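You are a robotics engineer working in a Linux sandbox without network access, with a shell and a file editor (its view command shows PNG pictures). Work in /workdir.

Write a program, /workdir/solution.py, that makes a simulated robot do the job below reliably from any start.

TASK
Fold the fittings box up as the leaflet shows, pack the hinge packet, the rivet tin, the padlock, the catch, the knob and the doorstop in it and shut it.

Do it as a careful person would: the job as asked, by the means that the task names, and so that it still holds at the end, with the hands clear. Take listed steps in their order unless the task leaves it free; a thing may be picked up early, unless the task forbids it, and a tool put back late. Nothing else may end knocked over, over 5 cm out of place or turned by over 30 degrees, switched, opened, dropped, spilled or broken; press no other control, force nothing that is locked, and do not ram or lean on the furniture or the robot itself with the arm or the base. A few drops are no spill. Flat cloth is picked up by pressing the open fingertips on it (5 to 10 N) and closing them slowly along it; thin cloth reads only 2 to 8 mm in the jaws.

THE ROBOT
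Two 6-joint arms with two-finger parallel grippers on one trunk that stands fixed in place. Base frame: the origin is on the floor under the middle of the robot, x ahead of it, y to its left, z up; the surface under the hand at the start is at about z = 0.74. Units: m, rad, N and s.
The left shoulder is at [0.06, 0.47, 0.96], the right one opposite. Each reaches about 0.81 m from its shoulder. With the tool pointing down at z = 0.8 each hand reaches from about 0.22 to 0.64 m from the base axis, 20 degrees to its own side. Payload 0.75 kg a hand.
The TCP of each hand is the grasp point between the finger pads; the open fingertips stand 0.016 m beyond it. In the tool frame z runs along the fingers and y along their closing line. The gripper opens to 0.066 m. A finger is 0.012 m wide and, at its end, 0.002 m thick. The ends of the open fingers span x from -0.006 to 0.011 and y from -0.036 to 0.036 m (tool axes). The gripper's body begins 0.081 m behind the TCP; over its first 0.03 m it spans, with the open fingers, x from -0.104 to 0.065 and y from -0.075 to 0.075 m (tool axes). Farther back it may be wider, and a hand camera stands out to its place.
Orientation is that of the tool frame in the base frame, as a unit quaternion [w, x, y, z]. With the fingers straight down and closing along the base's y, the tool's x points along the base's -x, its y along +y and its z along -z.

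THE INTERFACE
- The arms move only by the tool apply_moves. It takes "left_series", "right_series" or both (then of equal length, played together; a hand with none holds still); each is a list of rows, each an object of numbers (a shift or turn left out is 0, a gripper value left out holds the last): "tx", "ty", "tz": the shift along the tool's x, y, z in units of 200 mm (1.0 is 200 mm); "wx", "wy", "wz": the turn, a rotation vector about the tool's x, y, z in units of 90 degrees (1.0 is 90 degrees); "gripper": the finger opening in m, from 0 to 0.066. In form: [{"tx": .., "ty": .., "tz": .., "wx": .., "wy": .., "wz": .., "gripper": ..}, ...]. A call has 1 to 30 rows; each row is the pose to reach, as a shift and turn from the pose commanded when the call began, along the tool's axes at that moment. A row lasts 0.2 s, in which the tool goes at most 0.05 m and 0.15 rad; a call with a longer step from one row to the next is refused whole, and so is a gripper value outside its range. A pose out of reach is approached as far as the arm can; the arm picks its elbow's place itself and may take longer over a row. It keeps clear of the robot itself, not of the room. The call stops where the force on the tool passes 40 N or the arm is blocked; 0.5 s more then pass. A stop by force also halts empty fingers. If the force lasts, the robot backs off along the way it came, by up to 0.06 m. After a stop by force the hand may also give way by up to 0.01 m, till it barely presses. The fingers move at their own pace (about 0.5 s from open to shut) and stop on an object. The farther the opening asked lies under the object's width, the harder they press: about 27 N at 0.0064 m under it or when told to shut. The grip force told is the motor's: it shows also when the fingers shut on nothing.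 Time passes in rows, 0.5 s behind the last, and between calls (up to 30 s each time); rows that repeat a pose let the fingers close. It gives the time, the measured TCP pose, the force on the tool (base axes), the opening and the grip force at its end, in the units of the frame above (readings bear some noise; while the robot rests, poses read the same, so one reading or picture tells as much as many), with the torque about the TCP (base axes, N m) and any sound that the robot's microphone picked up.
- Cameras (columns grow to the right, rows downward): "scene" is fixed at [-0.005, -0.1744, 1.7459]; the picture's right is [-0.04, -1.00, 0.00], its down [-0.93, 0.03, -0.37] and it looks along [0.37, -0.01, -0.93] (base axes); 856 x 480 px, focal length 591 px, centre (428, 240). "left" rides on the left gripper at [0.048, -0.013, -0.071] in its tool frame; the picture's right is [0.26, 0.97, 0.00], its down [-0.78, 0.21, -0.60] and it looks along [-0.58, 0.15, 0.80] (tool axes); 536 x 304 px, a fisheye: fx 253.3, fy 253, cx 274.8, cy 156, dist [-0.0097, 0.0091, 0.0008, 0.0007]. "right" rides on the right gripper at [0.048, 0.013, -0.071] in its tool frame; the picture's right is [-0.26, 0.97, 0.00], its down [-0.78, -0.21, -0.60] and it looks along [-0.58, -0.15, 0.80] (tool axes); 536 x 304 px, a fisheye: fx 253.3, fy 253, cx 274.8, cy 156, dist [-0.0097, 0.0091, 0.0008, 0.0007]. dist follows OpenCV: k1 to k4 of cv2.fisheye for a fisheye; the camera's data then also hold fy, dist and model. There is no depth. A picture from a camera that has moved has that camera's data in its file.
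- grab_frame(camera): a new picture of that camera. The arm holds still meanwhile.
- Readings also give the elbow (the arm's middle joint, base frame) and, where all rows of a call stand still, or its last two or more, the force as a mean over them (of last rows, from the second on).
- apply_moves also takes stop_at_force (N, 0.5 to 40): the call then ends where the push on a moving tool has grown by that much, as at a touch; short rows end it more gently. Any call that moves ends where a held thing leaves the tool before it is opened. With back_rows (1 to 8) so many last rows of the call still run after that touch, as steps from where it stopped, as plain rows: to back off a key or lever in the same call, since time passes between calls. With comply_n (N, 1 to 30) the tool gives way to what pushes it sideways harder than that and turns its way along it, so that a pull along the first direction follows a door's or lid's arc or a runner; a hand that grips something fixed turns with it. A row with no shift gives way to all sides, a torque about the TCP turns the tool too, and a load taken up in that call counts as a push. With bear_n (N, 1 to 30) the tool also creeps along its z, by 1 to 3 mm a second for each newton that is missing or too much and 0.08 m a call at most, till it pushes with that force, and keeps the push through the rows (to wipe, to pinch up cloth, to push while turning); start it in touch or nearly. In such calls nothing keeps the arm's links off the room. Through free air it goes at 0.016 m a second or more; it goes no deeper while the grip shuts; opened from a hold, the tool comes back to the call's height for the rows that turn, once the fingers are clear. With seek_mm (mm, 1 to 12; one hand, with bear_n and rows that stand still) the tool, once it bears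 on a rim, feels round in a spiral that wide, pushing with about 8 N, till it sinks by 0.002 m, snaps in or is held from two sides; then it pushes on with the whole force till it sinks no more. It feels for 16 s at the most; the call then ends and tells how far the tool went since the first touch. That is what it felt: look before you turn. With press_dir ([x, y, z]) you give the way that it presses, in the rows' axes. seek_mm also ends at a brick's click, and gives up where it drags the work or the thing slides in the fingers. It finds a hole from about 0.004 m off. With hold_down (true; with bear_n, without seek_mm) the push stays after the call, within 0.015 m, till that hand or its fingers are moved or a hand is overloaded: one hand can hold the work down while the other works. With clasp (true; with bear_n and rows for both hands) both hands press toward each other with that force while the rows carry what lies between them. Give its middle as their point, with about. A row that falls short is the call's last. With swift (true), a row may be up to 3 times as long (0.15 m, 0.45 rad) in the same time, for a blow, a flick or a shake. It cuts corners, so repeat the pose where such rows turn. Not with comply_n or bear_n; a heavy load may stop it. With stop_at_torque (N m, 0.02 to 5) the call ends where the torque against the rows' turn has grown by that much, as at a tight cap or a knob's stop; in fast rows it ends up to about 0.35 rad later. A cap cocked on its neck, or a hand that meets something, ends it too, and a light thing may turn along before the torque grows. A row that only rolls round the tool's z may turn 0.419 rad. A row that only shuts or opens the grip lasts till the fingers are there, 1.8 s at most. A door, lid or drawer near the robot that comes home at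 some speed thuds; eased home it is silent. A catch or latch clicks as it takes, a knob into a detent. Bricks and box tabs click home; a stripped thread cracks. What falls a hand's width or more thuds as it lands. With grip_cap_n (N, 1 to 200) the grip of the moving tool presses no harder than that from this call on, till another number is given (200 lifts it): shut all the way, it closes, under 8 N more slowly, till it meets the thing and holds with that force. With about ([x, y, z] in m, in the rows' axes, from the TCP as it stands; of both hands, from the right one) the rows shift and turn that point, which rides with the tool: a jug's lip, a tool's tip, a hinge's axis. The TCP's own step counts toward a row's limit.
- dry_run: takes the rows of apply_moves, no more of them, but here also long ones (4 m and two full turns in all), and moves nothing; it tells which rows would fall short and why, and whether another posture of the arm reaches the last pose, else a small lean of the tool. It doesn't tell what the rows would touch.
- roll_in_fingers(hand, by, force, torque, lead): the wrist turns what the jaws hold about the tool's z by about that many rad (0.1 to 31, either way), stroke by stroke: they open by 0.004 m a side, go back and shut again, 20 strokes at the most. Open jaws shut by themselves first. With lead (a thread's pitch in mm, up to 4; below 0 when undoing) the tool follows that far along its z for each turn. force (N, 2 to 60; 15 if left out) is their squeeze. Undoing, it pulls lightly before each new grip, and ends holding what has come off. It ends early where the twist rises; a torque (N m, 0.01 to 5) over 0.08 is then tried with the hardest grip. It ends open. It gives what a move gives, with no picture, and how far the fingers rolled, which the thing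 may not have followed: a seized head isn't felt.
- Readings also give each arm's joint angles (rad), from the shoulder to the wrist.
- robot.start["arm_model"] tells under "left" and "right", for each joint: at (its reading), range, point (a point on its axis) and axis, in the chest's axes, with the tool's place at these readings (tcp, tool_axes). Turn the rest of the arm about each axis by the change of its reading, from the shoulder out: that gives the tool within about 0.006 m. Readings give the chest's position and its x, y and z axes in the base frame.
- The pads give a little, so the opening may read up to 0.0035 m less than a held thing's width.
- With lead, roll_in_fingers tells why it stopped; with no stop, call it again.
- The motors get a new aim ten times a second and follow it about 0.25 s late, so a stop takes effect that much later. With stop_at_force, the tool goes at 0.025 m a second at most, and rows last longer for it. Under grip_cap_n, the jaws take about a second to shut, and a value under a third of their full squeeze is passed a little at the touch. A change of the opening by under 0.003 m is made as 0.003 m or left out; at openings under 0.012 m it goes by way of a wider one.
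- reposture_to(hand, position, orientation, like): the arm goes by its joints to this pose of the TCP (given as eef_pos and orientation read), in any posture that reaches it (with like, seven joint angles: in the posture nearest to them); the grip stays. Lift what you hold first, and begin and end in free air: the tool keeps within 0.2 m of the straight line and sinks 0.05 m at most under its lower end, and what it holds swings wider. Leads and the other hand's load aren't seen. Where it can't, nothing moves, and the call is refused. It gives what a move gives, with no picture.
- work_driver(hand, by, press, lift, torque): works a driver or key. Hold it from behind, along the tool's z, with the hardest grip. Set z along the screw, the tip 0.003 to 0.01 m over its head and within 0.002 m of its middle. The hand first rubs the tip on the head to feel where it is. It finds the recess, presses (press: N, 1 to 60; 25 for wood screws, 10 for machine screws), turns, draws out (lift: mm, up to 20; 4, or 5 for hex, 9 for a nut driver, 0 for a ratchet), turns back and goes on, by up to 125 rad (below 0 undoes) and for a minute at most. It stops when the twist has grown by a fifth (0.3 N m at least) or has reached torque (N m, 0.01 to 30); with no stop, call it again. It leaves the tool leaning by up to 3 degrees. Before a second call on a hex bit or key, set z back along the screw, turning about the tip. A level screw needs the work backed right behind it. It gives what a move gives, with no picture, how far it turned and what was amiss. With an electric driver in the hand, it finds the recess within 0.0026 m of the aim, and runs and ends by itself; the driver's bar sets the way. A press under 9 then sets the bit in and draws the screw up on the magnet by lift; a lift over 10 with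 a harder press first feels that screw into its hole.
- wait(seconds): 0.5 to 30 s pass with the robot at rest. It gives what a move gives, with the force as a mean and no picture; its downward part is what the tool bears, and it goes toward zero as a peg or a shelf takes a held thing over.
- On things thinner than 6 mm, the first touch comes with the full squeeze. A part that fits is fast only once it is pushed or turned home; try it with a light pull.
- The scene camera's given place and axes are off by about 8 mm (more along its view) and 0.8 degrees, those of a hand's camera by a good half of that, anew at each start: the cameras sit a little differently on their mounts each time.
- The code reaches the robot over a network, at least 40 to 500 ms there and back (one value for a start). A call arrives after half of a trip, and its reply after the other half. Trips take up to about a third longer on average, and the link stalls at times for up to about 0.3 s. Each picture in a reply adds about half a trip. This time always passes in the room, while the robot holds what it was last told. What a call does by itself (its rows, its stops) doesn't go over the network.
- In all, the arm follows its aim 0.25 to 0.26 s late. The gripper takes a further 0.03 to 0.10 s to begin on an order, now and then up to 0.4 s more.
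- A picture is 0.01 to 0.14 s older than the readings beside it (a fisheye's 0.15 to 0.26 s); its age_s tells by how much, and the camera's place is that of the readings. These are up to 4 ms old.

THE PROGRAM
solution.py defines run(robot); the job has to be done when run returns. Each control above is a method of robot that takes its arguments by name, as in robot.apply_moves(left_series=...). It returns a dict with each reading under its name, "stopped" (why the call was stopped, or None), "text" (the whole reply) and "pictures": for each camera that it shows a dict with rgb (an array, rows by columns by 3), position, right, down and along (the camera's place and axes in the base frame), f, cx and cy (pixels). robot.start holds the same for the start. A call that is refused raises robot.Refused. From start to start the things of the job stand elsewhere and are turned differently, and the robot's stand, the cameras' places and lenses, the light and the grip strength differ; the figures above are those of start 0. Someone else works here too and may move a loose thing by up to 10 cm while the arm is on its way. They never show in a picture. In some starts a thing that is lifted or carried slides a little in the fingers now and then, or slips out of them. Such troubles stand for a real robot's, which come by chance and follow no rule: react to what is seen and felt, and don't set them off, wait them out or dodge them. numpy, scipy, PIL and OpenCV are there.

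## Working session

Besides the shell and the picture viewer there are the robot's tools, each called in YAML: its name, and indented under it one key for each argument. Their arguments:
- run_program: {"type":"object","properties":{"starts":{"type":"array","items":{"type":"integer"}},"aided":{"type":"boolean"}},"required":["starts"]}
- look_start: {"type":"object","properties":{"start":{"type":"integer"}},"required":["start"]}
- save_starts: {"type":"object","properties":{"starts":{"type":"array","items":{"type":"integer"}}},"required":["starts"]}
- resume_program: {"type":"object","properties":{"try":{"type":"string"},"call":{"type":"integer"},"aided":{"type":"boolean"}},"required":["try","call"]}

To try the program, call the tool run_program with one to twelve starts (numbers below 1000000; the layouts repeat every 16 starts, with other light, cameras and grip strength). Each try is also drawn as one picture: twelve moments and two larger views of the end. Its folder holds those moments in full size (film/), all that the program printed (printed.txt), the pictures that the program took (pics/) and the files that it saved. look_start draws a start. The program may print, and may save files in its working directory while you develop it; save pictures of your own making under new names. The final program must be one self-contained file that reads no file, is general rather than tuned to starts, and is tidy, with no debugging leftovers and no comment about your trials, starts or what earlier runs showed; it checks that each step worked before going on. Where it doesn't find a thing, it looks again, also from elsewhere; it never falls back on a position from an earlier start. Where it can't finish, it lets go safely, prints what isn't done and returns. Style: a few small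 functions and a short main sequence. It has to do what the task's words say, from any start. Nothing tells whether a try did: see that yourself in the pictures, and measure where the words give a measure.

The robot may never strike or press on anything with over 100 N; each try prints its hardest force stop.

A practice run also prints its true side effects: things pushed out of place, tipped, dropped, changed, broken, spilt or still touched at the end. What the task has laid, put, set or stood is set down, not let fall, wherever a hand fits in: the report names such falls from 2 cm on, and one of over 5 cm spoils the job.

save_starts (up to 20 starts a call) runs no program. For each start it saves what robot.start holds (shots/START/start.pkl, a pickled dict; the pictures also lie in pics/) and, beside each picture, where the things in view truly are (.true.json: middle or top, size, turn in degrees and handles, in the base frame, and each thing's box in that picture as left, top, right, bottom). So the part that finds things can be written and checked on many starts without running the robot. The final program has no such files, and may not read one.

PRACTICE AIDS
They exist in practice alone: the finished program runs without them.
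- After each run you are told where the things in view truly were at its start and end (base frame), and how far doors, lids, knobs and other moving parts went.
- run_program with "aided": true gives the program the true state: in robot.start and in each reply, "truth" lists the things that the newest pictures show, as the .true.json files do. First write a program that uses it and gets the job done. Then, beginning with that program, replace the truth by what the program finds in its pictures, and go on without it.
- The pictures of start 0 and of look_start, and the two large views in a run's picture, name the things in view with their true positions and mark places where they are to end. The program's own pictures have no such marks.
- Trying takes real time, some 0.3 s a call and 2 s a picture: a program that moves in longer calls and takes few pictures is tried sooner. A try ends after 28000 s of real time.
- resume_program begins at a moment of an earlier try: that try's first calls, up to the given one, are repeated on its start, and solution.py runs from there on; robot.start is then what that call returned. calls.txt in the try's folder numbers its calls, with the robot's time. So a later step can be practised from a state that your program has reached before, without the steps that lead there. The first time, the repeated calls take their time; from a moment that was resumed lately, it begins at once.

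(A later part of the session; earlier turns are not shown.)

```bash
cd /workdir && cat src/e_find.py src/f_rig.py
```

```text
# ---------------------------------------------------------------- finding things

CELL = 2.5
MAP = np.stack(np.meshgrid(np.arange(130, 800, CELL), np.arange(-720, 720, CELL), BENCH, indexing='ij'), -1)[:, :, 0]
Fitting = namedtuple('Fitting', 'shape width grip turns spot')


def block(length, width, low, high):
    return vec(*product((-length / 2, length / 2), (-width / 2, width / 2), (low, high)))


def disc(diameter, *heights):
    return vec(*((diameter / 2 * np.cos(a), diameter / 2 * np.sin(a), z) for a in np.arange(16) * np.pi / 8
                 for z in heights))


SHACKLE, RIDGE = block(24, 24, 5, 11) + (27, 0, 0), block(46, 18, 3, 16)
# Each fitting's corners, its width and what the jaws read across it, the turn after which it looks the same again
# (0 if round), and its spot in the box.
FITTINGS = {
    'hinge packet': Fitting(block(79, 25, 0, 20), 25, 24, 180, (-52, -20)),
    'rivet tin': Fitting(disc(39, 0, 20), 39, 38, 0, (52, -33)),
    'padlock': Fitting(block(30, 34, 0, 16), 34, 33, 360, (-2, -25)),
    'catch': Fitting(np.vstack([block(46, 28, 0, 3), RIDGE]), 28, 18, 180, (52, 22)),
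    'knob': Fitting(np.vstack([disc(20, 0), disc(30, 15, 21), disc(22, 24)]), 30, 26, 0, (-52, 41)),
    'doorstop': Fitting(np.vstack([disc(34, 0), disc(29, 22)]), 34, 29, 0, (-2, 37))}


def placed(shape, place):
    """A shape's points when it stands at (x, y, z, yaw)."""
    return shape @ yawed(place[3]).T + place[:3]


def grown(mask, by):
    return cv2.distanceTransform(np.uint8(~mask), cv2.DIST_L2, 5) <= by / CELL


def footprint(name):
    """Points that fill a fitting."""
    shape = np.vstack([FITTINGS[name].shape] + [SHACKLE] * (name == 'padlock'))
    return np.vstack([shape * t + corner * (1 - t) for corner in shape[::1 + len(shape) // 9] for t in (0.15, 0.3, 0.5, 1)])


def cell(points):
    return np.round((points[:, :2] - MAP[0, 0, :2]) / CELL).astype(int)


def cells(points):
    """The map's cells that points lie over."""
    mask, (i, j) = np.zeros(MAP.shape[:2], bool), cell(points).T
    keep = (i >= 0) & (i < mask.shape[0]) & (j >= 0) & (j < mask.shape[1])
    mask[i[keep], j[keep]] = True
    return mask


def covered(view, points):
    """The map's cells that a surface, given by its points, hides in a view."""
    return ~grown(~grown(cells(view.on_level(view.pixels(points), BENCH)), 9), 9)


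def search_box(view, box, yaws):
    """Finds the box anywhere on the bench, by its card being brighter and more tan than what surrounds it."""
    pixels = view.pixels(MAP)
    card, seen = view.sample(view.bright + 3 * np.minimum(view.tan, 0.7), pixels), view.shows(pixels)
    card = np.where(seen, np.clip(card - np.median(card[seen]), -0.5, 0.9), 0.2).astype(np.float32)
    guesses = []
    for yaw in yaws:
        trial = Box(450, 0, yaw, box.angles)
        shape = covered(view, trial.surface())
        rim = grown(shape, 25) & ~shape
        left, top, width, height = cv2.boundingRect(np.uint8(rim))
        pattern = np.float32(shape / shape.sum() - rim / rim.sum())[top:top + height, left:left + width]
        match = cv2.matchTemplate(cv2.copyMakeBorder(card, 40, 40, 40, 40, cv2.BORDER_CONSTANT), pattern, cv2.TM_CCORR)
        _, score, _, (column, row) = cv2.minMaxLoc(match)
        trial.place[:2] += (vec(row - top, column - left) - 40) * CELL
        guesses.append((score, trial))
    guesses = [guess for _, guess in sorted(guesses, key=lambda g: -g[0])[:6]]
    return best(fit_box(guess, [view], 12, scales=(8, 5, 3, 1.5, 1)) for guess in guesses)


def tints(colour):
    """How much each pixel looks like each fitting, from its colour against the bench's."""
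    light, yellow, red = np.moveaxis(colour + np.float32((0, 0.22, 0.13)), -1, 0)
    grey = ramp(np.hypot(yellow, 1.5 * red), 0.23, 0.11)
    return {'hinge packet': ramp(yellow, -0.08, -0.2),
            'rivet tin': ramp(red, -0.03, -0.11) * ramp(abs(yellow - 0.07), 0.22, 0.14),
            'padlock': ramp(yellow - 2.6 * red, 0.15, 0.35) * ramp(yellow + 0.6 * light, 0.38, 0.52),
            'catch': grey * ramp(light, 0.05, 0.25),
            'knob': ramp(red, 0.5, 0.75),
            'doorstop': grey * ramp(light, -0.1, -0.25),
            'steel': grey}


def locate(view, name, place):
    """Fits a fitting's shape to a picture near a place. Gives the place and how well it fits, up to 1."""
    fitting = FITTINGS[name]
    ring = view.pixels(placed(np.vstack([disc(size, 0) for size in (60, 80, 100, 120)]), place))
    if view.shows(ring).sum() < 10:
        return place, 0
    colours = view.sample(view.colour, ring)[view.shows(ring)]
    woody = colours[:, 2] >= np.percentile(colours[:, 2], 30)
    left, top, width, height = cv2.boundingRect(np.int32(np.clip(ring, 0, vec(*view.free.shape[::-1]) - 1)))
    window = np.s_[top:top + height, left:left + width]
    tint, seen = tints(view.colour[window] - np.median(colours[woody], 0)), view.free[window] > 0
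    own = np.maximum(tint[name], tint['catch'] * 0.8) if name in ('hinge packet', 'rivet tin') else tint[name]

    def area(shape, place):
        return cv2.fillConvexPoly(np.zeros(seen.shape, np.uint8), view.hull(placed(shape, place)) - (left, top), 1) > 0

    def shaded(place):
        return area(RIDGE, place) & ~area(RIDGE[1::2], place) if name == 'catch' else ~seen

    def overlap(place):
        body, dim = area(fitting.shape, place) & seen, shaded(place)
        total = (own - 0.45)[body & ~dim].sum() + 0.25 * own[body & dim].sum()
        return total + (tint['steel'][area(SHACKLE, place) & seen].sum() if name == 'padlock' else 0)

    for step in (8, 8, 4, 4, 2, 2, 1, 1, 0.5):
        place = max((place + vec(x, y, 0, 0) * step for x, y in product((0, -1, 1), repeat=2)), key=overlap)
        turns = range(0, fitting.turns, 15) if step > 2 else vec(0, -2, 2) * step
        if fitting.turns:
            place = max((place + vec(0, 0, 0, turn) for turn in turns), key=overlap)
    whole = area(fitting.shape, place)
    body, rim = whole & seen, area(fitting.shape + 9 * unit(fitting.shape * (1, 1, 0)), place) & ~whole & seen
    if body.sum() < 0.5 * cv2.contourArea(view.hull(placed(fitting.shape, place))) or not rim.any():
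        return place, 0
    body &= ~shaded(place)
    return place, min(own[body].mean(), 2.5 * tint[name][body].mean()) - 1.5 * max(own[rim].mean() - 0.1, 0)


def opened(mask, by):
    """A mask without its parts that are narrower than twice some length."""
    return grown(~grown(~mask, by), by)


def around(image):
    """The mean of a map between 25 and 50 mm from each cell."""
    outer, inner = (cv2.blur(np.float32(image), (size, size)) for size in (41, 21))
    return (41 ** 2 * outer - 21 ** 2 * inner) / (41 ** 2 - 21 ** 2)


def find_boards(white):
    """Points on each leaflet's board and stand. A board leans back by 30 degrees from its lower edge."""
    sheets = np.uint8(grown(~grown(~grown(white, 3), 7), 11))
    for outline in cv2.findContours(sheets, cv2.RETR_EXTERNAL, cv2.CHAIN_APPROX_NONE)[0]:
        if cv2.contourArea(outline) * CELL ** 2 < 8000:
            continue
        corners = MAP[tuple(cv2.approxPolyDP(cv2.convexHull(outline), 2, True)[:, 0, ::-1].T)]
        edges = [(a, b) for a, b in zip(corners, np.roll(corners, -1, 0)) if abs(unit(b - a)[1]) > 0.9]
        a, b = min(edges, key=lambda edge: (edge[0] + edge[1])[0] - norm(edge[1] - edge[0]) / 2, default=corners[:2])
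        a, b = sorted((a, b), key=lambda end: abs(end[1]))
        along = unit(b - a)
        back = np.cross(along, UP) * np.sign(along[1])
        foot = np.linspace(a - 5 * along, a + (max(norm(b - a), 418) + 5) * along, 54)
        yield from (foot + back * d + UP * 1.73 * d for d in range(0, 155, 4))
        yield from (foot[[0, -1]] + back * d + UP * z for d in range(0, 200, 8) for z in range(0, int(1.7 * d), 8))


class Room:
    """The bench as a picture shows it: where it is bare, the leaflets' boards and the clutter of other things."""

    def __init__(self, view, box):
        pixels, card = view.pixels(MAP), covered(view, box.surface())
        colour, seen = view.sample(view.colour, pixels), view.shows(pixels)
        self.view, self.wood = view, np.median(colour[grown(card, 60) & ~grown(card, 12) & seen], 0)
        light, yellow, red = cv2.split(cv2.GaussianBlur(colour, (0, 0), 1.2) - self.wood)
        white = seen & (light > 0.1) & (np.hypot(yellow + 0.2, 2 * red + 0.24) < 0.12)
        self.boards = np.vstack([MAP[-1, -1], *find_boards(white)])
        self.hidden = ~seen | covered(view, self.boards)
        plain = (np.hypot(*np.gradient(light)) < 0.045) & (np.hypot(yellow, 2 * red) < 0.13)
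        _, patches, sizes, _ = cv2.connectedComponentsWithStats(np.uint8(opened(plain & ~self.hidden & ~card, 12)))
        self.bare = (patches > 0) & (sizes[patches, cv2.CC_STAT_AREA] * CELL ** 2 > 8000)
        outline = cv2.convexHull(np.argwhere(self.bare)[:, ::-1])
        self.bench = cv2.fillConvexPoly(np.zeros(seen.shape, np.uint8), outline, 1) > 0
        self.clutter = opened(~(plain | grown(card | self.hidden, 10) | grown(~self.bench, 8)), 4)

    def solids(self, places):
        """Points on the boards and on all clutter but the fittings at these places."""
        fittings = [covered(self.view, placed(footprint(name), place)) for name, place in places.items()]
        others = opened(self.clutter & ~grown(np.any([self.clutter & False, *fittings], 0), 12), 5)
        feet = MAP[::3, ::3][others[::3, ::3]]
        points = np.vstack([feet + UP * z for z in (8, 22, 36, 50)] + [self.boards[:1]])
        behind = self.view.on_level(self.view.pixels(points), BENCH)
        return np.vstack([self.boards, points[View.sample(np.uint8(others), cell(behind)[:, ::-1]) > 0]])

    def crop(self, view, but):
        """Hides all that a view shows beside the bench, but for a thing given by its points."""
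        points = view.on_level(np.indices(view.free.shape[::-1]).T.reshape(-1, 2), BENCH)
        spots = np.clip(cell(points)[:, ::-1], -9, 9999).reshape(*view.free.shape, 2)
        bench = view.sample(np.uint8(grown(self.bench, 8)), spots, cv2.INTER_NEAREST)
        view.free &= cv2.dilate(cv2.fillConvexPoly(bench, view.hull(but), 1), np.ones((15, 15)))
        return view

    def find(self, name):
        """Searches the whole bench for a fitting. Gives its place and how well it fits."""
        colour = self.view.sample(self.view.colour, self.view.pixels(MAP + UP * 15)) - self.wood
        colour[..., 0] -= cv2.medianBlur(np.uint8(np.clip(colour[..., 0] * 80 + 128, 0, 255)), 41) / 80 - 1.6
        tint = tints(colour)[name] * ~self.hidden
        crowd = around(np.maximum(self.clutter, 0.5 * (~self.bench | self.hidden)))
        hope = (cv2.GaussianBlur(tint, (0, 0), 4) - around(tint)) * (1 - crowd) * grown(self.bench, 25)
        found = [(None, 0)]
        for _ in range(4):
            peak = np.unravel_index(hope.argmax(), hope.shape)
            if hope[peak] > 0.1:
                place, score = locate(self.view, name, vec(*MAP[peak], 0))
                found.append((place, score * (1 - crowd[peak])))
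            hope[grown(cells(MAP[peak][None]), 35)] = 0
        dbg(found=found[1:])
        return max(found, key=lambda pair: pair[1])
# ---------------------------------------------------------------- moving

def between(a, b, t):
    """The pose that lies a part t of the way from pose a to pose b."""
    return a[0] + (b[0] - a[0]) * t, a[1] @ rotation(rotation_vector(a[1].T @ b[1]) * t)


def strides(a, b, step, turn):
    """How many steps of some length and turn lie between two poses."""
    return max(norm(b[0] - a[0]) / step, norm(rotation_vector(a[1].T @ b[1])) / turn)


def paced(rows):
    """Each arm's rows, with more put in wherever a step would be longer than the robot allows."""
    result = {arm: [arm.command] for arm in rows}
    for moment in zip(*rows.values()):
        legs = [(series, series[-1], row) for series, row in zip(result.values(), moment)]
        count = 1 + int(max(strides(a, b, 48, 0.145) for _, a, b in legs))
        for series, a, b in legs:
            series += [(*between(a, b, (k + 1) / count), b[2]) for k in range(count)]
    return {arm: series[1:] for arm, series in result.items()}


class Rig:
    """Moves the two arms."""

    def __init__(self, robot):
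        self.robot, self.reply, self.clicks = robot, robot.start, 0
        self.left, self.right = self.arms = Arm('left', robot.start), Arm('right', robot.start)

    def other(self, arm):
        return self.right if arm is self.left else self.left

    def call(self, control, **arguments):
        try:
            reply = getattr(self.robot, control)(**arguments)
        except self.robot.Refused as refusal:
            raise Failed(f'a call was refused: {refusal}')
        self.clicks += ''.join(re.findall('heard.*', reply['text'])).count('click')
        if 'time_s' in reply:
            self.reply = reply
            for arm in self.arms:
                arm.read(reply)
        return reply

    def wait(self, seconds):
        self.call('wait', seconds=seconds)

    def anchor(self, arm):
        """Sends the last command as an absolute pose, since the rows only ever tell the way on from it."""
        x, y, z, w = Rotation.from_matrix(arm.command[1]).as_quat().tolist()
        self.call('reposture_to', hand=arm.name, position=(arm.command[0] / 1000).tolist(), orientation=[w, x, y, z],
                  like=self.reply[arm.name + '_joint angles'])

    def play(self, rows, **options):
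        """Sends rows for one arm or both, 30 at a time."""
        while any(rows.values()):
            rows = paced(rows)
            reply = self.call('apply_moves', **options, **{
                arm.name + '_series': arm.series(series[:30]) for arm, series in rows.items()})
            ended = re.search(r'(?:stopped in|out of reach.*?) row (\d+)', reply['text'])
            done, count = int(ended.group(1)) if ended else 30, max(map(len, rows.values()))
            for arm, series in rows.items():
                arm.command = series[:done][-1]
            if 'now the measured one' in reply['text']:
                rows = {arm: rows.get(arm, [arm.command] * count) for arm in self.arms}
                for arm in self.arms:
                    arm.command = arm.told
            if 'left the tool' in (reply['stopped'] or '') and not any(len(arm.cargo) for arm in self.arms):
                done = max(done - 1, 1)  # it was only card that slid out of a pinch
            elif reply['stopped'] or ended:
                for arm in self.arms:
                    arm.rest()
                raise Failed(reply['stopped'] or 'a pose was out of reach')
            rows = {arm: series[done:] for arm, series in rows.items()}

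    def move(self, arm, *goals, also=(), step=25, turn=0.11, hold=0, **options):
        """Moves in straight lines through the goals, and the other arm in step with it through its own."""
        paths = {arm: goals, self.other(arm): also} if also else {arm: goals}
        rows = {mover: [] for mover in paths}
        for k in range(len(goals)):
            legs = {mover: (mover.goal, path[min(k, len(path) - 1)]) for mover, path in paths.items()}
            count = max(max(strides(a, b, step, turn), norm(b.push - a.push) / 6, 1) for a, b in legs.values())
            for mover, (a, b) in legs.items():
                for t in np.linspace(0, 1, int(count + 1.99))[1:]:
                    q = mover.solve(Goal(*between(a, b, t)))[0]
                    rows[mover].append(mover.row(q, b.width, a.push + (b.push - a.push) * t))
                mover.goal = b
        self.play({mover: series + series[-1:] * hold for mover, series in rows.items()}, **options)

    def grip(self, arm, width, rows=4, **options):
        self.move(arm, arm.goal.opened(width), hold=rows - 1, **options)

    def settle(self, arm, tolerance=1.5):
        """Corrects the command until the fingertips have got to their goal."""
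        for _ in range(3):
            if norm(arm.tip - arm.goal.tip) < tolerance:
                return
            error = np.where(abs(arm.target - arm.joints) > 0.0015, arm.target - arm.joints, 0)
            arm.bias = arm.bias + error * np.where(np.sign(error) * arm.sense > 0.5, 1, 0.5)
            arm.sense = np.where(error, np.sign(error), arm.sense)
            self.move(arm, arm.goal)

    def route(self, arm, goal, obstacles):
        """Joint angles to pass on the way to a goal: the shortest of some raised and widened ways that is clear."""
        tree, others = cKDTree(obstacles), self.other(arm).balls(whole=True)

        def clearance(q, width):
            balls = arm.balls(q, width)
            room = min((tree.query(balls[:, :3])[0] - balls[:, 3]).min(), headroom(balls).min())
            return min(room, gap(balls, others) - 8), balls[0, :3]

        def via(end, height, shift=(0, 0)):
            tip = vec(*end.tip[:2] + vec(*shift) * (1, arm.side), max(end.tip[2], BENCH + height))
            return np.clip(arm.solve(end._replace(tip=tip))[0], *(LIMITS + (0.12, -0.12)).T + arm.offsets)

        def danger(way):
            worst = 0
            for k, (a, b) in enumerate(zip(way, way[1:])):
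                for t in np.linspace(0, 1, int(abs(b - a) @ LEVERS / 30) + 2)[1:]:
                    clear, place = clearance(a + (b - a) * t, goal.width if k else arm.goal.width)
                    worst = max(worst, min(20, *(c - 3 + 0.2 * norm(place - p) for c, p in ends)) - clear)
            return worst

        first, last = arm.target, arm.solve(goal)[0]
        ends = clearance(first, arm.goal.width), clearance(last, goal.width)
        ways = [[first, first, last]] + [
            [first, via(arm.goal, height), via(arm.goal, height, shift), via(goal, height, shift), via(goal, height), last]
            for height in (70, 110, 160, 220, 290) for shift in ((0, 0), (-50, 0), (0, 90), (-50, 180))]
        tried = []
        for way in sorted(ways, key=lambda way: (abs(np.diff(way, axis=0)) @ LEVERS).sum()):
            tried.append((danger(way), way))
            if not tried[-1][0]:
                break
        worst, way = min(tried, key=lambda pair: pair[0])
        dbg(route=(arm.name, len(tried), worst, [round(c) for c, _ in ends]))
        if worst > 25:
            raise Failed('no way is clear')
        return way

    def swing(self, arm, way, goal):
        """Moves by the joints along a way to a goal."""
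        rows, arm.bias = [], np.zeros(6)
        for k, (a, b) in enumerate(zip(way, way[1:])):
            poses = [arm.forward(q)[:2] for q in np.linspace(a, b, 9)]
            pace = max(strides(*leg, 35, 0.125) for leg in zip(poses, poses[1:]))
            if pace > 0.005 or k == len(way) - 2:
                steps = np.linspace(a, b, int(max(8 * pace, abs(b - a).max() / 0.2)) + 2)[1:]
                rows += [arm.row(q, goal.width if k else arm.goal.width) for q in (*steps, b)]
        arm.goal = goal
        self.play({arm: rows})
```

```bash
cd /workdir && cat src/g_job.py src/h_carry.py
```

```text
# ---------------------------------------------------------------- looking

Sighting = namedtuple('Sighting', 'arm reading told seen weight round')
ERRORS = np.r_[np.tile(np.repeat((0.05, 0.05, 6, 0.008), 3), 2), np.repeat((8, 0.014), 3)]
WIDE = (34, 24, 16, 10, 6, 4, 2.5, 1.5, 1)
WALLS = ('far side', 'near side', 'far front ear', 'near front ear', 'front', 'top', 'inner')


class Job(Rig):
    """The robot, and what it knows of its own errors, the box, the fittings and the room."""

    def __init__(self, robot):
        super().__init__(robot)
        self.box, self.room, self.places, self.packed = Box(0, 0), None, {}, set()
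        self.solids, self.locked, self.tucked = np.zeros((1, 3)), False, False
        self.errors, self.sightings, self.rounds = np.zeros(30), [], []

    def camera(self, arm, reading, told, errors):
        """The true pose of an arm's camera, or of the scene camera."""
        if arm is None:
            return told[0] + errors[24:27], told[1] @ rotation(errors[27:30])
        return arm.correct(*told, reading, *errors[12 * self.arms.index(arm):][:12].reshape(2, 6))

    def view(self, arm=None):
        """A new picture from an arm's camera, or from the scene camera."""
        name = arm.name if arm else 'scene'
        view = View(self.call('grab_frame', camera=name)['pictures'][name])
        view.position, view.axes = self.camera(arm, arm and arm.reading, view.told, self.errors)
        if arm and arm.holding:
            view.doubt = 2, 0.02
        for each in self.arms:
            if each is arm:
                view.hide_fingers(arm.position, arm.axes, arm.width)
            else:
                view.hide_balls(each.balls(whole=True))
        return view

    def sight(self, arm=None):
        """Notes where a camera sees itself over the flat blank, and calibrates anew."""
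        view = self.view(arm)
        view.doubt = 8, 0.05 if arm else 0.014
        fit = best(fit_box(self.box, [view], 0.01, scales=WIDE[k:]) for k in range(4))
        dbg(sight=(arm, view, fit))
        if fit.share < 0.36:
            return False
        error = fit.cameras[0]
        seen = self.box.local(view.position + error[:3]), self.box.axes.T @ view.axes @ rotation(error[3:])
        spread = fit.spread[3:, 3:] + np.diag(np.repeat((0.7, 0.003 if arm else 0.0005), 3) ** 2)
        weight = np.linalg.inv(np.linalg.cholesky(spread))
        self.sightings.append(Sighting(arm, arm and arm.reading, view.told, seen, weight, len(self.rounds) - 1))
        self.calibrate()
        return True

    def calibrate(self):
        """Finds the errors, and the blank's place in each round, that agree best with all sightings."""
        def misfit(x):
            misses = [x[:30] / ERRORS]
            for s in self.sightings:
                position, axes = self.camera(s.arm, s.reading, s.told, x)
                box = Box(*x[30 + 3 * s.round:][:3])
                miss = s.weight @ np.r_[position - box.point(s.seen[0]), rotation_vector(s.seen[1].T @ box.axes.T @ axes)]
                misses.append(miss / (1 + miss @ miss / 50) ** 0.35)
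            return np.concatenate(misses)
        scale = np.r_[ERRORS, np.tile((8, 8, 1), len(self.rounds))]
        x = least_squares(misfit, np.concatenate([self.errors, *self.rounds]), x_scale=scale, max_nfev=6).x
        dbg(misfit=misfit(x))
        self.errors, self.rounds = x[:30], list(x[30:].reshape(-1, 3))
        self.box.place = self.rounds[-1].copy()
        for arm, offsets in zip(self.arms, x[:24].reshape(2, 12)[:, :6]):
            arm.target, arm.offsets = arm.target + offsets - arm.offsets, offsets
            arm.read(self.reply)
            position, axes = arm.forward(arm.target)[:2]
            arm.goal = arm.goal._replace(tip=position + axes @ TIP, axes=axes)

    def loose(self, doubt):
        """The hinges that may have moved since they were last seen."""
        return {name: doubt for name, angle in self.box.angles.items() if angle and not (self.locked and name in WALLS)}

    def look(self, *arms, scan=(), shift=4):
        """Fits the box anew to the hands' pictures. scan names the hinges to measure, and other angles to try."""
        views = [self.view(arm) for arm in arms]
        scan = {name: [*angles] or [self.box.angle(name)] for name, angles in dict(scan).items()}
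        guesses = [self.box.bent(dict(zip(scan, angles))) for angles in product(*scan.values())]
        loose = {**self.loose(3), **dict.fromkeys(scan, 7)}
        if len(guesses) > 3:
            rough = [fit_box(guess, views, shift, dict.fromkeys(scan, 7), scales=(6, 2.5)) for guess in guesses]
            guesses = [fit.box for fit in sorted(rough, key=lambda fit: -fit.score)[:3]]
        fit = best(fit_box(guess, views, shift, loose, scales=(6, 3, 1.5, 1)) for guess in guesses)
        if fit.share < 0.33 or shift > 4:
            fit = best([fit, *(fit_box(fit.box, views, 12, loose, scales=WIDE[k:]) for k in range(4))])
        dbg(look=(arms, scan, fit))
        if fit.share < 0.2:
            raise Failed('the box is not where it was expected')
        self.box = Box(*fit.box.place, {**self.box.angles, **{name: fit.box.angle(name) for name in scan}})

    def obstacles(self, but=None):
        """Points on everything that the arms must keep clear of."""
        fittings = [placed(footprint(name), place) for name, place in self.places.items() if name != but]
        return np.vstack([self.box.surface(), self.solids, *fittings])

    def travel(self, arm, goal):
        """Takes an arm to a goal through free air. The other one makes room unless it is holding the box."""
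        if goal is not arm.park and not self.other(arm).holding:
            self.park(self.other(arm))
        if arm.ease(goal) < -3:
            raise Failed('a pose is out of reach')
        self.swing(arm, self.route(arm, goal, self.obstacles()), goal)

    def park(self, *arms):
        for arm in arms or self.arms:
            if norm(arm.goal.tip - arm.park.tip) > 60:
                self.travel(arm, arm.park)


# ---------------------------------------------------------------- getting ready

def survey(job, upset=False):
    """Finds the box, the room and the loose fittings in a picture of the whole bench."""
    job.park()
    for arm in job.arms:
        job.anchor(arm)
    view = job.view()
    guesses = job.box, search_box(view, job.box, range(-180, 180, 4)).box
    fit = best(fit_box(guess, [view], 6, job.loose(6)) for guess in guesses)
    for name in job.loose(6) if upset else ():
        guesses = [fit.box.bent({name: angle}) for angle in range(1, 100, 14)]
        other = best(fit_box(guess, [view], 3, {**job.loose(3), name: 7}, scales=(3, 1.5, 1)) for guess in guesses)
        fit = other if other.score > fit.score + 2 else fit
    if fit.share < 0.3:
        raise Failed('the box is not in sight')
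    job.box, job.room = fit.box, Room(view, fit.box)
    for name in FITTINGS.keys() - job.packed:
        job.places[name], score = job.room.find(name)
        dbg(item=(name, job.places[name], score))
        if score < 0.45:
            del job.places[name]
    job.solids = job.room.solids(job.places)
    dbg(look=((), None, fit))


def viewpoint(job, arm, azimuth, lean, roll):
    """A free pose with this orientation from which the arm's camera looks at the blank, if there is one."""
    axes, solids = tool(azimuth * arm.side, lean) @ yawed(roll * arm.side), cKDTree(job.solids)
    for v, u in product((90, 0, 150, -90, -170), (0, -60, 60)):
        goal = Goal(job.box.point((u, v * arm.side - 50 * (arm is job.right), 0)) - axes @ (-100, 0, 115), axes)
        q, ease = arm.solve(goal)
        balls = arm.balls(q)
        if ease > 20 and min((solids.query(balls[:, :3])[0] - balls[:, 3]).min(), headroom(balls).min()) > 40:
            return goal


def calibrate(job, orientations):
    """Calibrates both arms and the scene camera by looking at the flat blank from several sides."""
    survey(job)
    earlier = list(job.sightings)
    job.rounds.append(job.box.place.copy())
    try:
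        job.sight()
        for arm in job.arms:
            for goal in filter(None, (viewpoint(job, arm, *orientation) for orientation in orientations)):
                job.travel(arm, goal)
                job.sight(arm)
            if sum(sighting.arm is arm for sighting in job.sightings) < 2:
                raise Failed(f'the {arm.name} camera does not find the box')
        survey(job)
        if norm(job.box.place - job.rounds[-1]) > 6:
            raise Failed('the box has moved')
    except Failed:
        job.sightings = earlier
        job.rounds.pop()
        raise
# ---------------------------------------------------------------- carrying fittings

Plan = namedtuple('Plan', 'arm take put place')


def grasp(name, place, turn, lean, tilt=0):
    """The open fingers round a fitting, turned against its length, leaning along and tilted across the jaws."""
    axes, width = tool(place[3] + turn, lean), FITTINGS[name].width + 24
    tip = place[:3] + UP * (6 + 0.3 * abs(tilt)) - 4.5 * axes[:, 0] + 6 * axes[:, 2] * (1, 1, 0)
    return Goal(tip, rotation(yawed(place[3] + turn)[:, 0] * np.radians(tilt)) @ axes, width)


def plan(job, name, targets):
    """The way to take a fitting and put it on one of some targets that leaves the most room and reach to spare."""
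    fitting, tree = FITTINGS[name], cKDTree(job.obstacles(but=name))

    def spare(arm, goal):
        ease = arm.ease(goal, goal.backed(45))
        if ease < 0:
            return -100
        balls = np.vstack([arm.balls(arm.solve(end)[0], goal.width) for end in (goal, goal.backed(25))])
        room = tree.query(balls[:, :3])[0] - balls[:, 3] - 10 * (balls[:, 3] > 20)
        return min(ease, room.min() + 6, headroom(balls)[balls[:, 3] > 20].min() - 10, 12)

    found = [(-np.inf, None)]
    for arm, lean in product(job.arms, range(0, 41, 8)):
        takes = [(spare(arm, goal) - abs(tilt) / 3, turn, goal)
                 for turn in range(0, 360, 180 if fitting.turns else 20)
                 for tilt in ((0, -10, 10, -20, 20) if fitting.turns else (0,))
                 for goal in [grasp(name, job.places[name], turn, lean, tilt)]]
        for worth, turn, take in sorted(takes, key=lambda option: -option[0])[:4]:
            for place, cost in targets if worth > -15 else ():
                put = grasp(name, place, turn * bool(fitting.turns), lean).opened(fitting.width + 9)
                twist = norm(rotation_vector(take.axes.T @ put.axes))
                if worth + 12 - lean / 8 - cost - twist > max(value for value, _ in found):
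                    found.append((worth + spare(arm, put) - lean / 8 - cost - twist, Plan(arm, take, put, place)))
    value, chosen = max(found, key=lambda option: option[0])
    dbg(plan=(name, value, chosen))
    return chosen if value > -15 else None


def approach(job, name, targets):
    """Hovers over a fitting until the hand's camera has seen it where it is to be taken. Gives the plan."""
    chosen = None
    for _ in range(7):
        if name not in job.places:
            survey(job)
            continue
        if not (chosen := plan(job, name, targets)):
            raise Failed(f'the {name} is out of reach')
        arm, expected = chosen.arm, job.places[name]
        job.travel(arm, chosen.take.backed(45))
        job.settle(arm)
        view = job.room.crop(job.view(arm), placed(footprint(name), expected))
        job.places[name], score = locate(view, name, expected)
        change = job.places[name] - expected
        dbg(item=(name, job.places[name], score))
        if score < 0.5:
            del job.places[name]
        elif norm(change[:2]) < 6 and abs(np.sin(np.radians(change[3]))) < 0.12:
            return chosen._replace(take=chosen.take.shifted(change[:3]))
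    raise Failed(f'the {name} was not found')


def carry(job, name, targets):
    """Picks a fitting up and sets it down on one of some targets."""
    def check():
        if not fitting.grip - 7 < arm.width < fitting.width + 5:
            arm.cargo = arm.cargo[:0]
            raise Failed(f'the {name} is not in the fingers')

    fitting, (arm, take, put, place) = FITTINGS[name], approach(job, name, targets)
    job.move(arm, take.backed(20), take, step=12)
    job.settle(arm)
    job.grip(arm, 0, 6)
    dbg(held=(name, arm.width))
    check()
    body = placed(fitting.shape * 0.75, job.places.pop(name))
    arm.cargo = np.c_[(body - arm.position) @ arm.axes, np.full(len(body), 8)]
    job.move(arm, take.raised(40).opened(0), step=15)
    check()
    job.travel(arm, put.raised(65).opened(0))
    job.settle(arm, 2)
    check()
    job.move(arm, put.raised(8).opened(0), step=15)
    job.settle(arm, 2)
    job.move(arm, put.raised(-1).opened(0), step=4)
    check()
    job.places[name], arm.cargo = place, arm.cargo[:0]
    job.grip(arm, max(arm.width + 9, put.width))
    job.move(arm, arm.goal.raised(25), arm.goal.raised(65), step=15)


def bare_spots(job, name, keep_free, near):
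    """Targets on bare bench for a fitting, each with a cost that grows with its distance from a point."""
    free = job.room.bare & ~keep_free & ~grown(cells(job.obstacles(but=name)), 5)
    room = cv2.distanceTransform(np.uint8(free), cv2.DIST_L2, 5) * CELL - norm(footprint(name)[:, :2], axis=1).max()
    cost = norm(MAP - near, axis=2) / 25 - np.minimum(room, 20) / 4 + np.where(room < 4, 1000, 0)
    spots = []
    while len(spots) < 14 and cost.min() < 500:
        spots.append((MAP.reshape(-1, 3)[cost.argmin()], cost.min()))
        cost[norm(MAP - spots[-1][0], axis=2) < 45] = 1000
    return [(vec(*spot, yaw), cost - spots[0][1]) for spot, cost in spots for yaw in range(0, 360, 45)]


def clear_way(job, places):
    """Moves the fittings that lie where the box will be slid, on its way to some places, aside."""
    way = [job.box.place, *places]
    steps = np.vstack([np.linspace(a, b, 12) for a, b in zip(way, way[1:])])
    swept = grown(cells(np.vstack([Box(*place, job.box.angles).surface() for place in steps])), 25)
    for name in FITTINGS:
        if name in job.places and (cells(placed(footprint(name), job.places[name])) & swept).any():
            carry(job, name, bare_spots(job, name, grown(swept, 8), job.places[name][:3]))


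def pack(job, name):
    """Puts a fitting on its spot in the box, by way of a nearer place on the bench if the hand needs that."""
    def spots():
        return [(vec(*job.box.point((*FITTINGS[name].spot, 3)), job.box.place[2] + turn), 0) for turn in (90, -90)]

    if name in job.packed:
        return
    if name in job.places and not plan(job, name, spots()):
        near = vec(400, 330 * np.sign(job.places[name][1]), BENCH)
        carry(job, name, bare_spots(job, name, grown(cells(job.box.surface()), 50), near))
    carry(job, name, spots())
    job.packed.add(name)
```

```bash
cd /workdir && cat src/i_fold.py
```

```text
# ---------------------------------------------------------------- holding and dragging the box

class Hold(namedtuple('Hold', 'spot azimuth lean width push', defaults=(90, 45, 40, (0, 0, -19)))):
    """How a hand presses on the box. At azimuth 90 its fingers lean toward the other arm."""

    def goal(self, box, arm):
        return at(box, self.spot, tool(-self.azimuth * arm.side, self.lean), self.width)


ON_BASE = Hold((0, -5, 3))
BEHIND_BASE = Hold((0, -55, 3), width=OPEN)
ON_LID = {u: Hold((u, -178, 3)) for u in (-30, 30)}
BY_LID_HINGE = Hold((0, -163, 3))
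ON_FRONT_WALL = Hold((0, 69, 55), push=(0, -3, -15))


def let_go(job, *arms):
    """Takes the hands off the box."""
    arms = [arm for arm in arms or job.arms if arm.holding]
    for arm in arms:
        arm.holding, arm.steady = None, False
    if arms:
        paths = [[arm.goal.eased(), arm.goal.raised(25)] for arm in arms]
        job.move(arms[0], *paths[0], also=paths[1] if paths[1:] else ())


def press(job, arm, how, firmly=False):
    """Sets a hand's fingertips on the box."""
    job.travel(arm, how.goal(job.box, arm).raised(35))
    job.look(arm)
    goal = how.goal(job.box, arm)
    job.move(arm, goal.raised(6))
    job.settle(arm, 3)
    job.move(arm, goal, goal.pushing(job.box.axes @ how.push * 0.75), step=3)
    arm.holding, arm.steady, arm.sense = how, firmly, arm.sense * (not firmly)
    job.move(arm, goal.pushing(job.box.axes @ how.push))


def hold(job, arm, how):
    """Holds the box down with one hand."""
    if arm.holding != how:
        let_go(job)
        press(job, arm, how, firmly=True)


def light_hold(job, arm, spots, place):
    """The hold on one of some spots that has the most reach and room both where the box is and at another place."""
    def spare(how, box):
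        q, ease = arm.solve(how.goal(box, arm))
        balls, card = arm.balls(q, how.width), box.surface()
        distances = cKDTree(np.vstack([job.solids, card[card[:, 2] > BENCH + 6]])).query(balls[:, :3])[0]
        return min(ease, (distances - balls[:, 3]).min(), headroom(balls)[balls[:, 3] > 30].min() - 20, 30)

    holds = [Hold((*spot, 3), azimuth, lean, 50, (0, 0, -8)) for spot in spots for azimuth in (90, 60, 120) for lean in (15, 30, 45)]
    return max(holds, key=lambda how: min(spare(how, job.box), spare(how, Box(*place, job.box.angles))))


def drag(job, place):
    """Slides the box over the bench to a place, with both hands pressed lightly on it."""
    def miss():
        return norm((job.box.place - place) * (1.2, 0.8, 3))

    def path(arm):
        start = arm.goal
        goals = [Goal(stage.point(job.box.local(start.tip)), stage.axes @ job.box.axes.T @ start.axes, *start[2:])
                 for stage in (Box(*p) for p in np.linspace(job.box.place, place, 5))]
        return [goal.pushing(3.6 * unit(goals[-1].tip - start.tip)) for goal in goals]

    def finish(arm):
        end = arm.goal
        return [end._replace(tip=end.tip + (end.tip - arm.tip) * (1, 1, 0)), end.eased()]

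    for tolerance in (10, 10, 13, 16):
        if miss() < tolerance:
            return
        let_go(job)
        front = [(0, 105), (-50, 155)] if job.box.angle('front') < 5 else [(0, 10), (0, -30)]
        for arm, spots in zip(job.arms, (front, [(0, -200), (-30, -230), (30, -230), (50, -165)])):
            press(job, arm, light_hold(job, arm, spots, place))
        job.move(job.left, *path(job.left), also=path(job.right), step=12, turn=0.05)
        dbg(state='dragged')
        job.move(job.left, *finish(job.left), also=finish(job.right))
        job.box = Box(*place, job.box.angles)
        let_go(job)
        job.look(*job.arms, shift=12)
    if miss() > 20:
        raise Failed('the box does not slide into place')


# ---------------------------------------------------------------- folding

def spring(length, angle, lever):
    """The force with which a hinge of some length resists being bent."""
    return 1.08 * length * np.radians(max(min(angle, 21), 0.45 * angle)) / lever


class Crease:
    """A panel that lies flat, and the poses in which one fingertip bends it up from behind its free edge."""

    def __init__(self, name, point, reach, length, azimuth, lean, force, scoop=7):
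        self.name, self.point, self.reach, self.length = name, vec(*point, SKIN), reach, length
        self.axis, self.upright = vec(*PANELS[name].axis, 0), tool(azimuth, lean)
        self.outward, self.force, self.scoop = np.cross(UP, self.axis), force, scoop
        self.finger = np.sign(self.upright[:, 1] @ self.outward)

    def axes(self, tilt):
        return rotation(-self.axis * np.radians(tilt)) @ self.upright

    def turned(self, angle):
        return rotation(self.axis * np.radians(angle))

    def goal(self, box, angle, beyond=0, depth=0, behind=1.5, inward=0, lift=0):
        """The finger at the panel's edge, or beyond it, or some depth down its back, pushing inward and lifting."""
        tilt, turn = np.interp(angle, (50, 100), (self.scoop, 25)), self.turned(angle)
        p = self.point + turn @ (self.outward * (self.reach + beyond) - UP * behind)
        p -= depth * self.turned(max(angle, 94 - tilt)) @ self.outward
        return at(box, vec(*p[:2], max(p[2], 0)), self.axes(tilt), OPEN - 36 * ramp(angle, 95, 135), self.finger,
                  turn @ (UP * lift - self.outward * inward))


SIDES = Crease('far side', (96.4, 15), 51.4, 141, -90, 30, 10), Crease('near side', (-96.4, 15), 51.4, 141, -90, 12, 12)
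WINGS = Crease('far wing', (92.3, -205), 43.2, 126, 90, 30, 10), Crease('near wing', (-92.3, -205), 43.2, 126, 90, 12, 12)
FRONT = Crease('front', (0, 74.1), 105.9, 195, 0, 8, 6.5, 18)
FLAP = Crease('flap', (0, -263.3), 42.8, 175, 0, 8, 13)


def pry(job, arm, crease, force):
    """Presses a fingertip against a flat panel's edge and lifts the panel by it, so that it stays off the bench."""
    def goal(angle, **options):
        return crease.goal(job.box, angle, **options)

    def braced(angle):
        return held.pushing(job.box.axes @ crease.outward * 0.55 * force * np.cos(np.radians(angle)))

    def lift(*angles):
        job.move(arm, *(goal(a, behind=1, inward=force, lift=spring(crease.length, a, crease.reach) + 2)
                        for a in angles), also=[braced(a) for a in angles], step=30, hold=6)

    held = job.other(arm).goal
    job.travel(arm, goal(0, beyond=5).raised(25))
    job.move(arm, goal(0, beyond=5).raised(7))
    job.settle(arm, 1)
    job.look(arm)
    job.box.angles[crease.name] = 1
    job.move(arm, goal(0, beyond=4).raised(3), goal(0, beyond=4, lift=-4), step=2)
    arm.steady = True
    job.move(arm, goal(0, inward=force, lift=-4), also=[braced(0)], step=2)
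    arm.steady = False
    dbg(state='0')
    lift(4, 8, 12, 16, 20)
    dbg(state='20')
    lift(23, 26, 29, 32)
    dbg(state='pried')
    job.move(arm, goal(32), goal(32, beyond=15), also=[held])
    job.look(arm, scan={crease.name: range(1, 32, 6)})


def bend(job, arm, crease, end, dwell):
    """Bends a raised panel over to an angle and keeps it there a while, so that the card takes a set."""
    def pushed(a):
        lift = spring(crease.length, a, crease.reach - 14) * (1 - 0.4 * ramp(a, 90, 150)) + 6 * ramp(a, 150, 172)
        return crease.goal(job.box, a, depth=14, inward=150 / crease.reach * ramp(a, 80, 40), lift=lift)

    start = job.box.angle(crease.name)
    job.travel(arm, crease.goal(job.box, max(start - 12, 30), beyond=15))
    job.move(arm, crease.goal(job.box, max(start - 12, min(start, 30)), beyond=6, depth=14), step=15)
    job.settle(arm, 2)
    job.move(arm, *map(pushed, np.linspace(start, end, int((end - start) / 10) + 2)), step=15)
    job.wait(dwell)
    dbg(state='bent')
    arm.bias, rest = np.zeros(6), 0.58 * end
    job.move(arm, *(crease.goal(job.box, a, depth=14) for a in np.linspace(end, rest - 18, 8)))
    job.move(arm, arm.goal.raised(35))
    if rest > 70:  # an upright panel is best seen from inside
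        job.travel(arm, at(job.box, crease.point - 80 * crease.outward + UP * 85, crease.upright))
    ears = {name: (-5,) for name, panel in PANELS.items() if panel.parent == crease.name and 'ear' in name}
    job.look(*job.arms, scan={crease.name: (start, *rest + np.arange(-28, 15, 7)), **ears})


def fold(job, arm, how, crease, end, dwell, least):
    """Creases a panel, while the other hand holds the box, until it stands at some least angle by itself."""
    hold(job, job.other(arm), how)
    slack = -4
    for tries in range(9):
        angle = job.box.angle(crease.name)
        if angle >= least - slack:
            return
        if crease.reach * np.radians(angle) < 7:
            pry(job, arm, crease, crease.force * (1 + 0.1 * (tries % 3)))
        else:
            bend(job, arm, crease, min(end + 1.5 * (slack + 4), 172), dwell)
            slack += 4
    raise Failed(f'the {crease.name} does not stay up')


def ear_goal(box, name, angle, width=12, above=0, off=1.5, force=0):
    """The narrowly open fingers astride an ear's end, one of them against its outer face."""
    su, sv = (1 if 'far' in name else -1), (1 if 'front' in name else -1)
    p, axes = box.on(name, (su * (118.4 + above), sv * 119.7, -off), {name: angle})
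    down, along, normal = -su * axes[:, 0], axes[:, 1], axes[:, 2]
    if su > 0:  # on the far side the hand leans away from the leaflet
        out = vec(0.7, -0.7 * sv, 0)
        down = unit(down + 0.22 * (out @ along) * along + 0.18 * max(out @ normal, 0) * normal)
    x = unit(sv * (along - down * (along @ down)))
    return Goal(box.point(p + normal * width / 2), box.axes @ vec(x, np.cross(down, x), down).T, width,
                box.axes @ normal * force)


def fold_ear(job, arm, how, name, end, least):
    """Swings an ear of a standing side wall in, until it stays at some least angle."""
    def goal(*arguments, **options):
        return ear_goal(job.box, name, *arguments, **options)

    hold(job, job.other(arm), how)
    for _ in range(3):
        start = job.box.angle(name)
        if start >= least:
            return
        job.travel(arm, goal(start, 30, above=45, off=15))
        job.settle(arm, 2)
        job.look(arm, scan={name: ()})
        start = job.box.angle(name)
        job.move(arm, goal(start, 30, off=15), goal(start, off=5))
        job.move(arm, *(goal(a, force=spring(60, a, 48)) for a in np.linspace(start, end, int((end - start) / 7.5) + 1)),
                 step=15, turn=0.14)
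        job.wait(6)
        dbg(state='bent')
        arm.bias, rest = np.zeros(6), 0.58 * end
        job.move(arm, *map(goal, np.linspace(end, rest, 6)), goal(rest, 24, off=12), goal(rest, 24, above=60, off=12),
                 turn=0.14)
        job.look(*job.arms, scan={name: (start, *rest + np.arange(-28, 15, 7))})
        end += 5
    if job.box.angle(name) < least - 10:
        raise Failed(f'the {name} does not stay in')


def prefold_wall(job):
    """Takes the half raised front wall between the fingers and turns them, which bends its two upper hinges."""
    def goal(front, tilt, width=8, reach=48, off=2):
        p, _ = job.box.on('front', (0, 74.1 + reach, off), {'front': front})
        return at(job.box, p, FRONT.axes(tilt), width, -FRONT.finger)

    arm, front = job.left, job.box.angle('front')
    hold(job, job.right, BEHIND_BASE)
    job.travel(arm, goal(front, 90 - front, 30, 125, 15))
    job.move(arm, goal(front, 90 - front, 30, off=15), goal(front, 90 - front, off=4))
    job.move(arm, *(goal(front + (20 - front) * t, 90 - front + (front - 123) * t) for t in np.linspace(0.2, 1, 5)))
    job.settle(arm, 2)
    job.wait(6)
    dbg(state='bent')
    arm.bias = np.zeros(6)
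    job.move(arm, goal(30, -10), goal(40, 0), goal(40, 0, 30, off=10))
    job.move(arm, arm.goal.raised(80))
    job.look(*job.arms, scan={'front': (35, 49), 'top': (50,), 'inner': (3, 18, 33)})


def roll_wall(job):
    """Rolls the inner wall over the ears and down inside, while the other finger pushes the front wall upright."""
    def goal(front, roll, reach=38, off=0, astride=False):
        angles = {'front': front, 'top': min(roll, 90), 'inner': max(roll - 90, 0)}
        p, axes = job.box.on('inner', (0, 131.9 + reach, -SKIN - off), angles)
        tilt = 20 * ramp(roll, 160, 110)
        width = (77 + 33 / np.tan(np.radians(front)) - p[1]) / np.cos(np.radians(tilt)) if astride else OPEN
        return at(job.box, (0, *p[1:]), FRONT.axes(tilt), min(width, OPEN), -FRONT.finger, 2 * axes[:, 2])

    arm, front, roll = job.left, job.box.angle('front'), job.box.angle('top') + job.box.angle('inner')
    hold(job, job.right, BEHIND_BASE)
    if roll < 90:
        job.travel(arm, goal(front, roll, 30, 20).raised(20))
        job.move(arm, goal(front, roll, 30, 20))
        job.settle(arm, 2)
        job.move(arm, *(goal(*way) for way in np.linspace((front, roll, 30), (70, 85, 38), 5)), step=15)
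        dbg(state='85')
        job.move(arm, goal(72, 100), goal(75, 112), step=10)
    else:
        job.travel(arm, goal(front, roll, astride=True).raised(30))
        job.move(arm, goal(front, roll, astride=True), step=10)
    job.move(arm, *(goal(front, 112, astride=True) for front in (75, 82, 90)), step=5)
    dbg(state='112')
    job.move(arm, *(goal(90, roll, astride=True) for roll in (120, 135, 150, 160)), step=10)
    dbg(state='160')


def seat_tabs(job):
    """Pinches the inner wall against the front wall and drags it down until both tabs have clicked into their slots."""
    def goal(z, width, push=0):
        return at(job.box, (0, max(76, 70 + width / 2) - width / 2, z), FRONT.axes(0), width, push=(0, 0, push))

    arm, clicks = job.left, job.clicks
    for _ in range(4):
        if job.clicks >= clicks + 2 or arm.width > 38:
            break
        width = max(arm.width, 15) + 3
        job.grip(arm, width, 3, grip_cap_n=200)
        job.move(arm, goal(11, width), step=3)
        dbg(state='low')
        z = job.box.local(arm.tip)[2]
        job.move(arm, goal(z, width), goal(z, 12), goal(z, 0, 3), hold=8)
        dbg(state='pinched')
        if arm.width < 10.5:
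            job.move(arm, goal(z, 0, -18), hold=2)
            job.move(arm, goal(z - 2, 0, -18), hold=8, grip_cap_n=10)
            dbg(state='dragged')
    job.move(arm, goal(15, max(arm.width + 10, 30)), hold=3, grip_cap_n=200)
    job.move(arm, arm.goal.raised(90))
    return job.clicks >= clicks + 2
```

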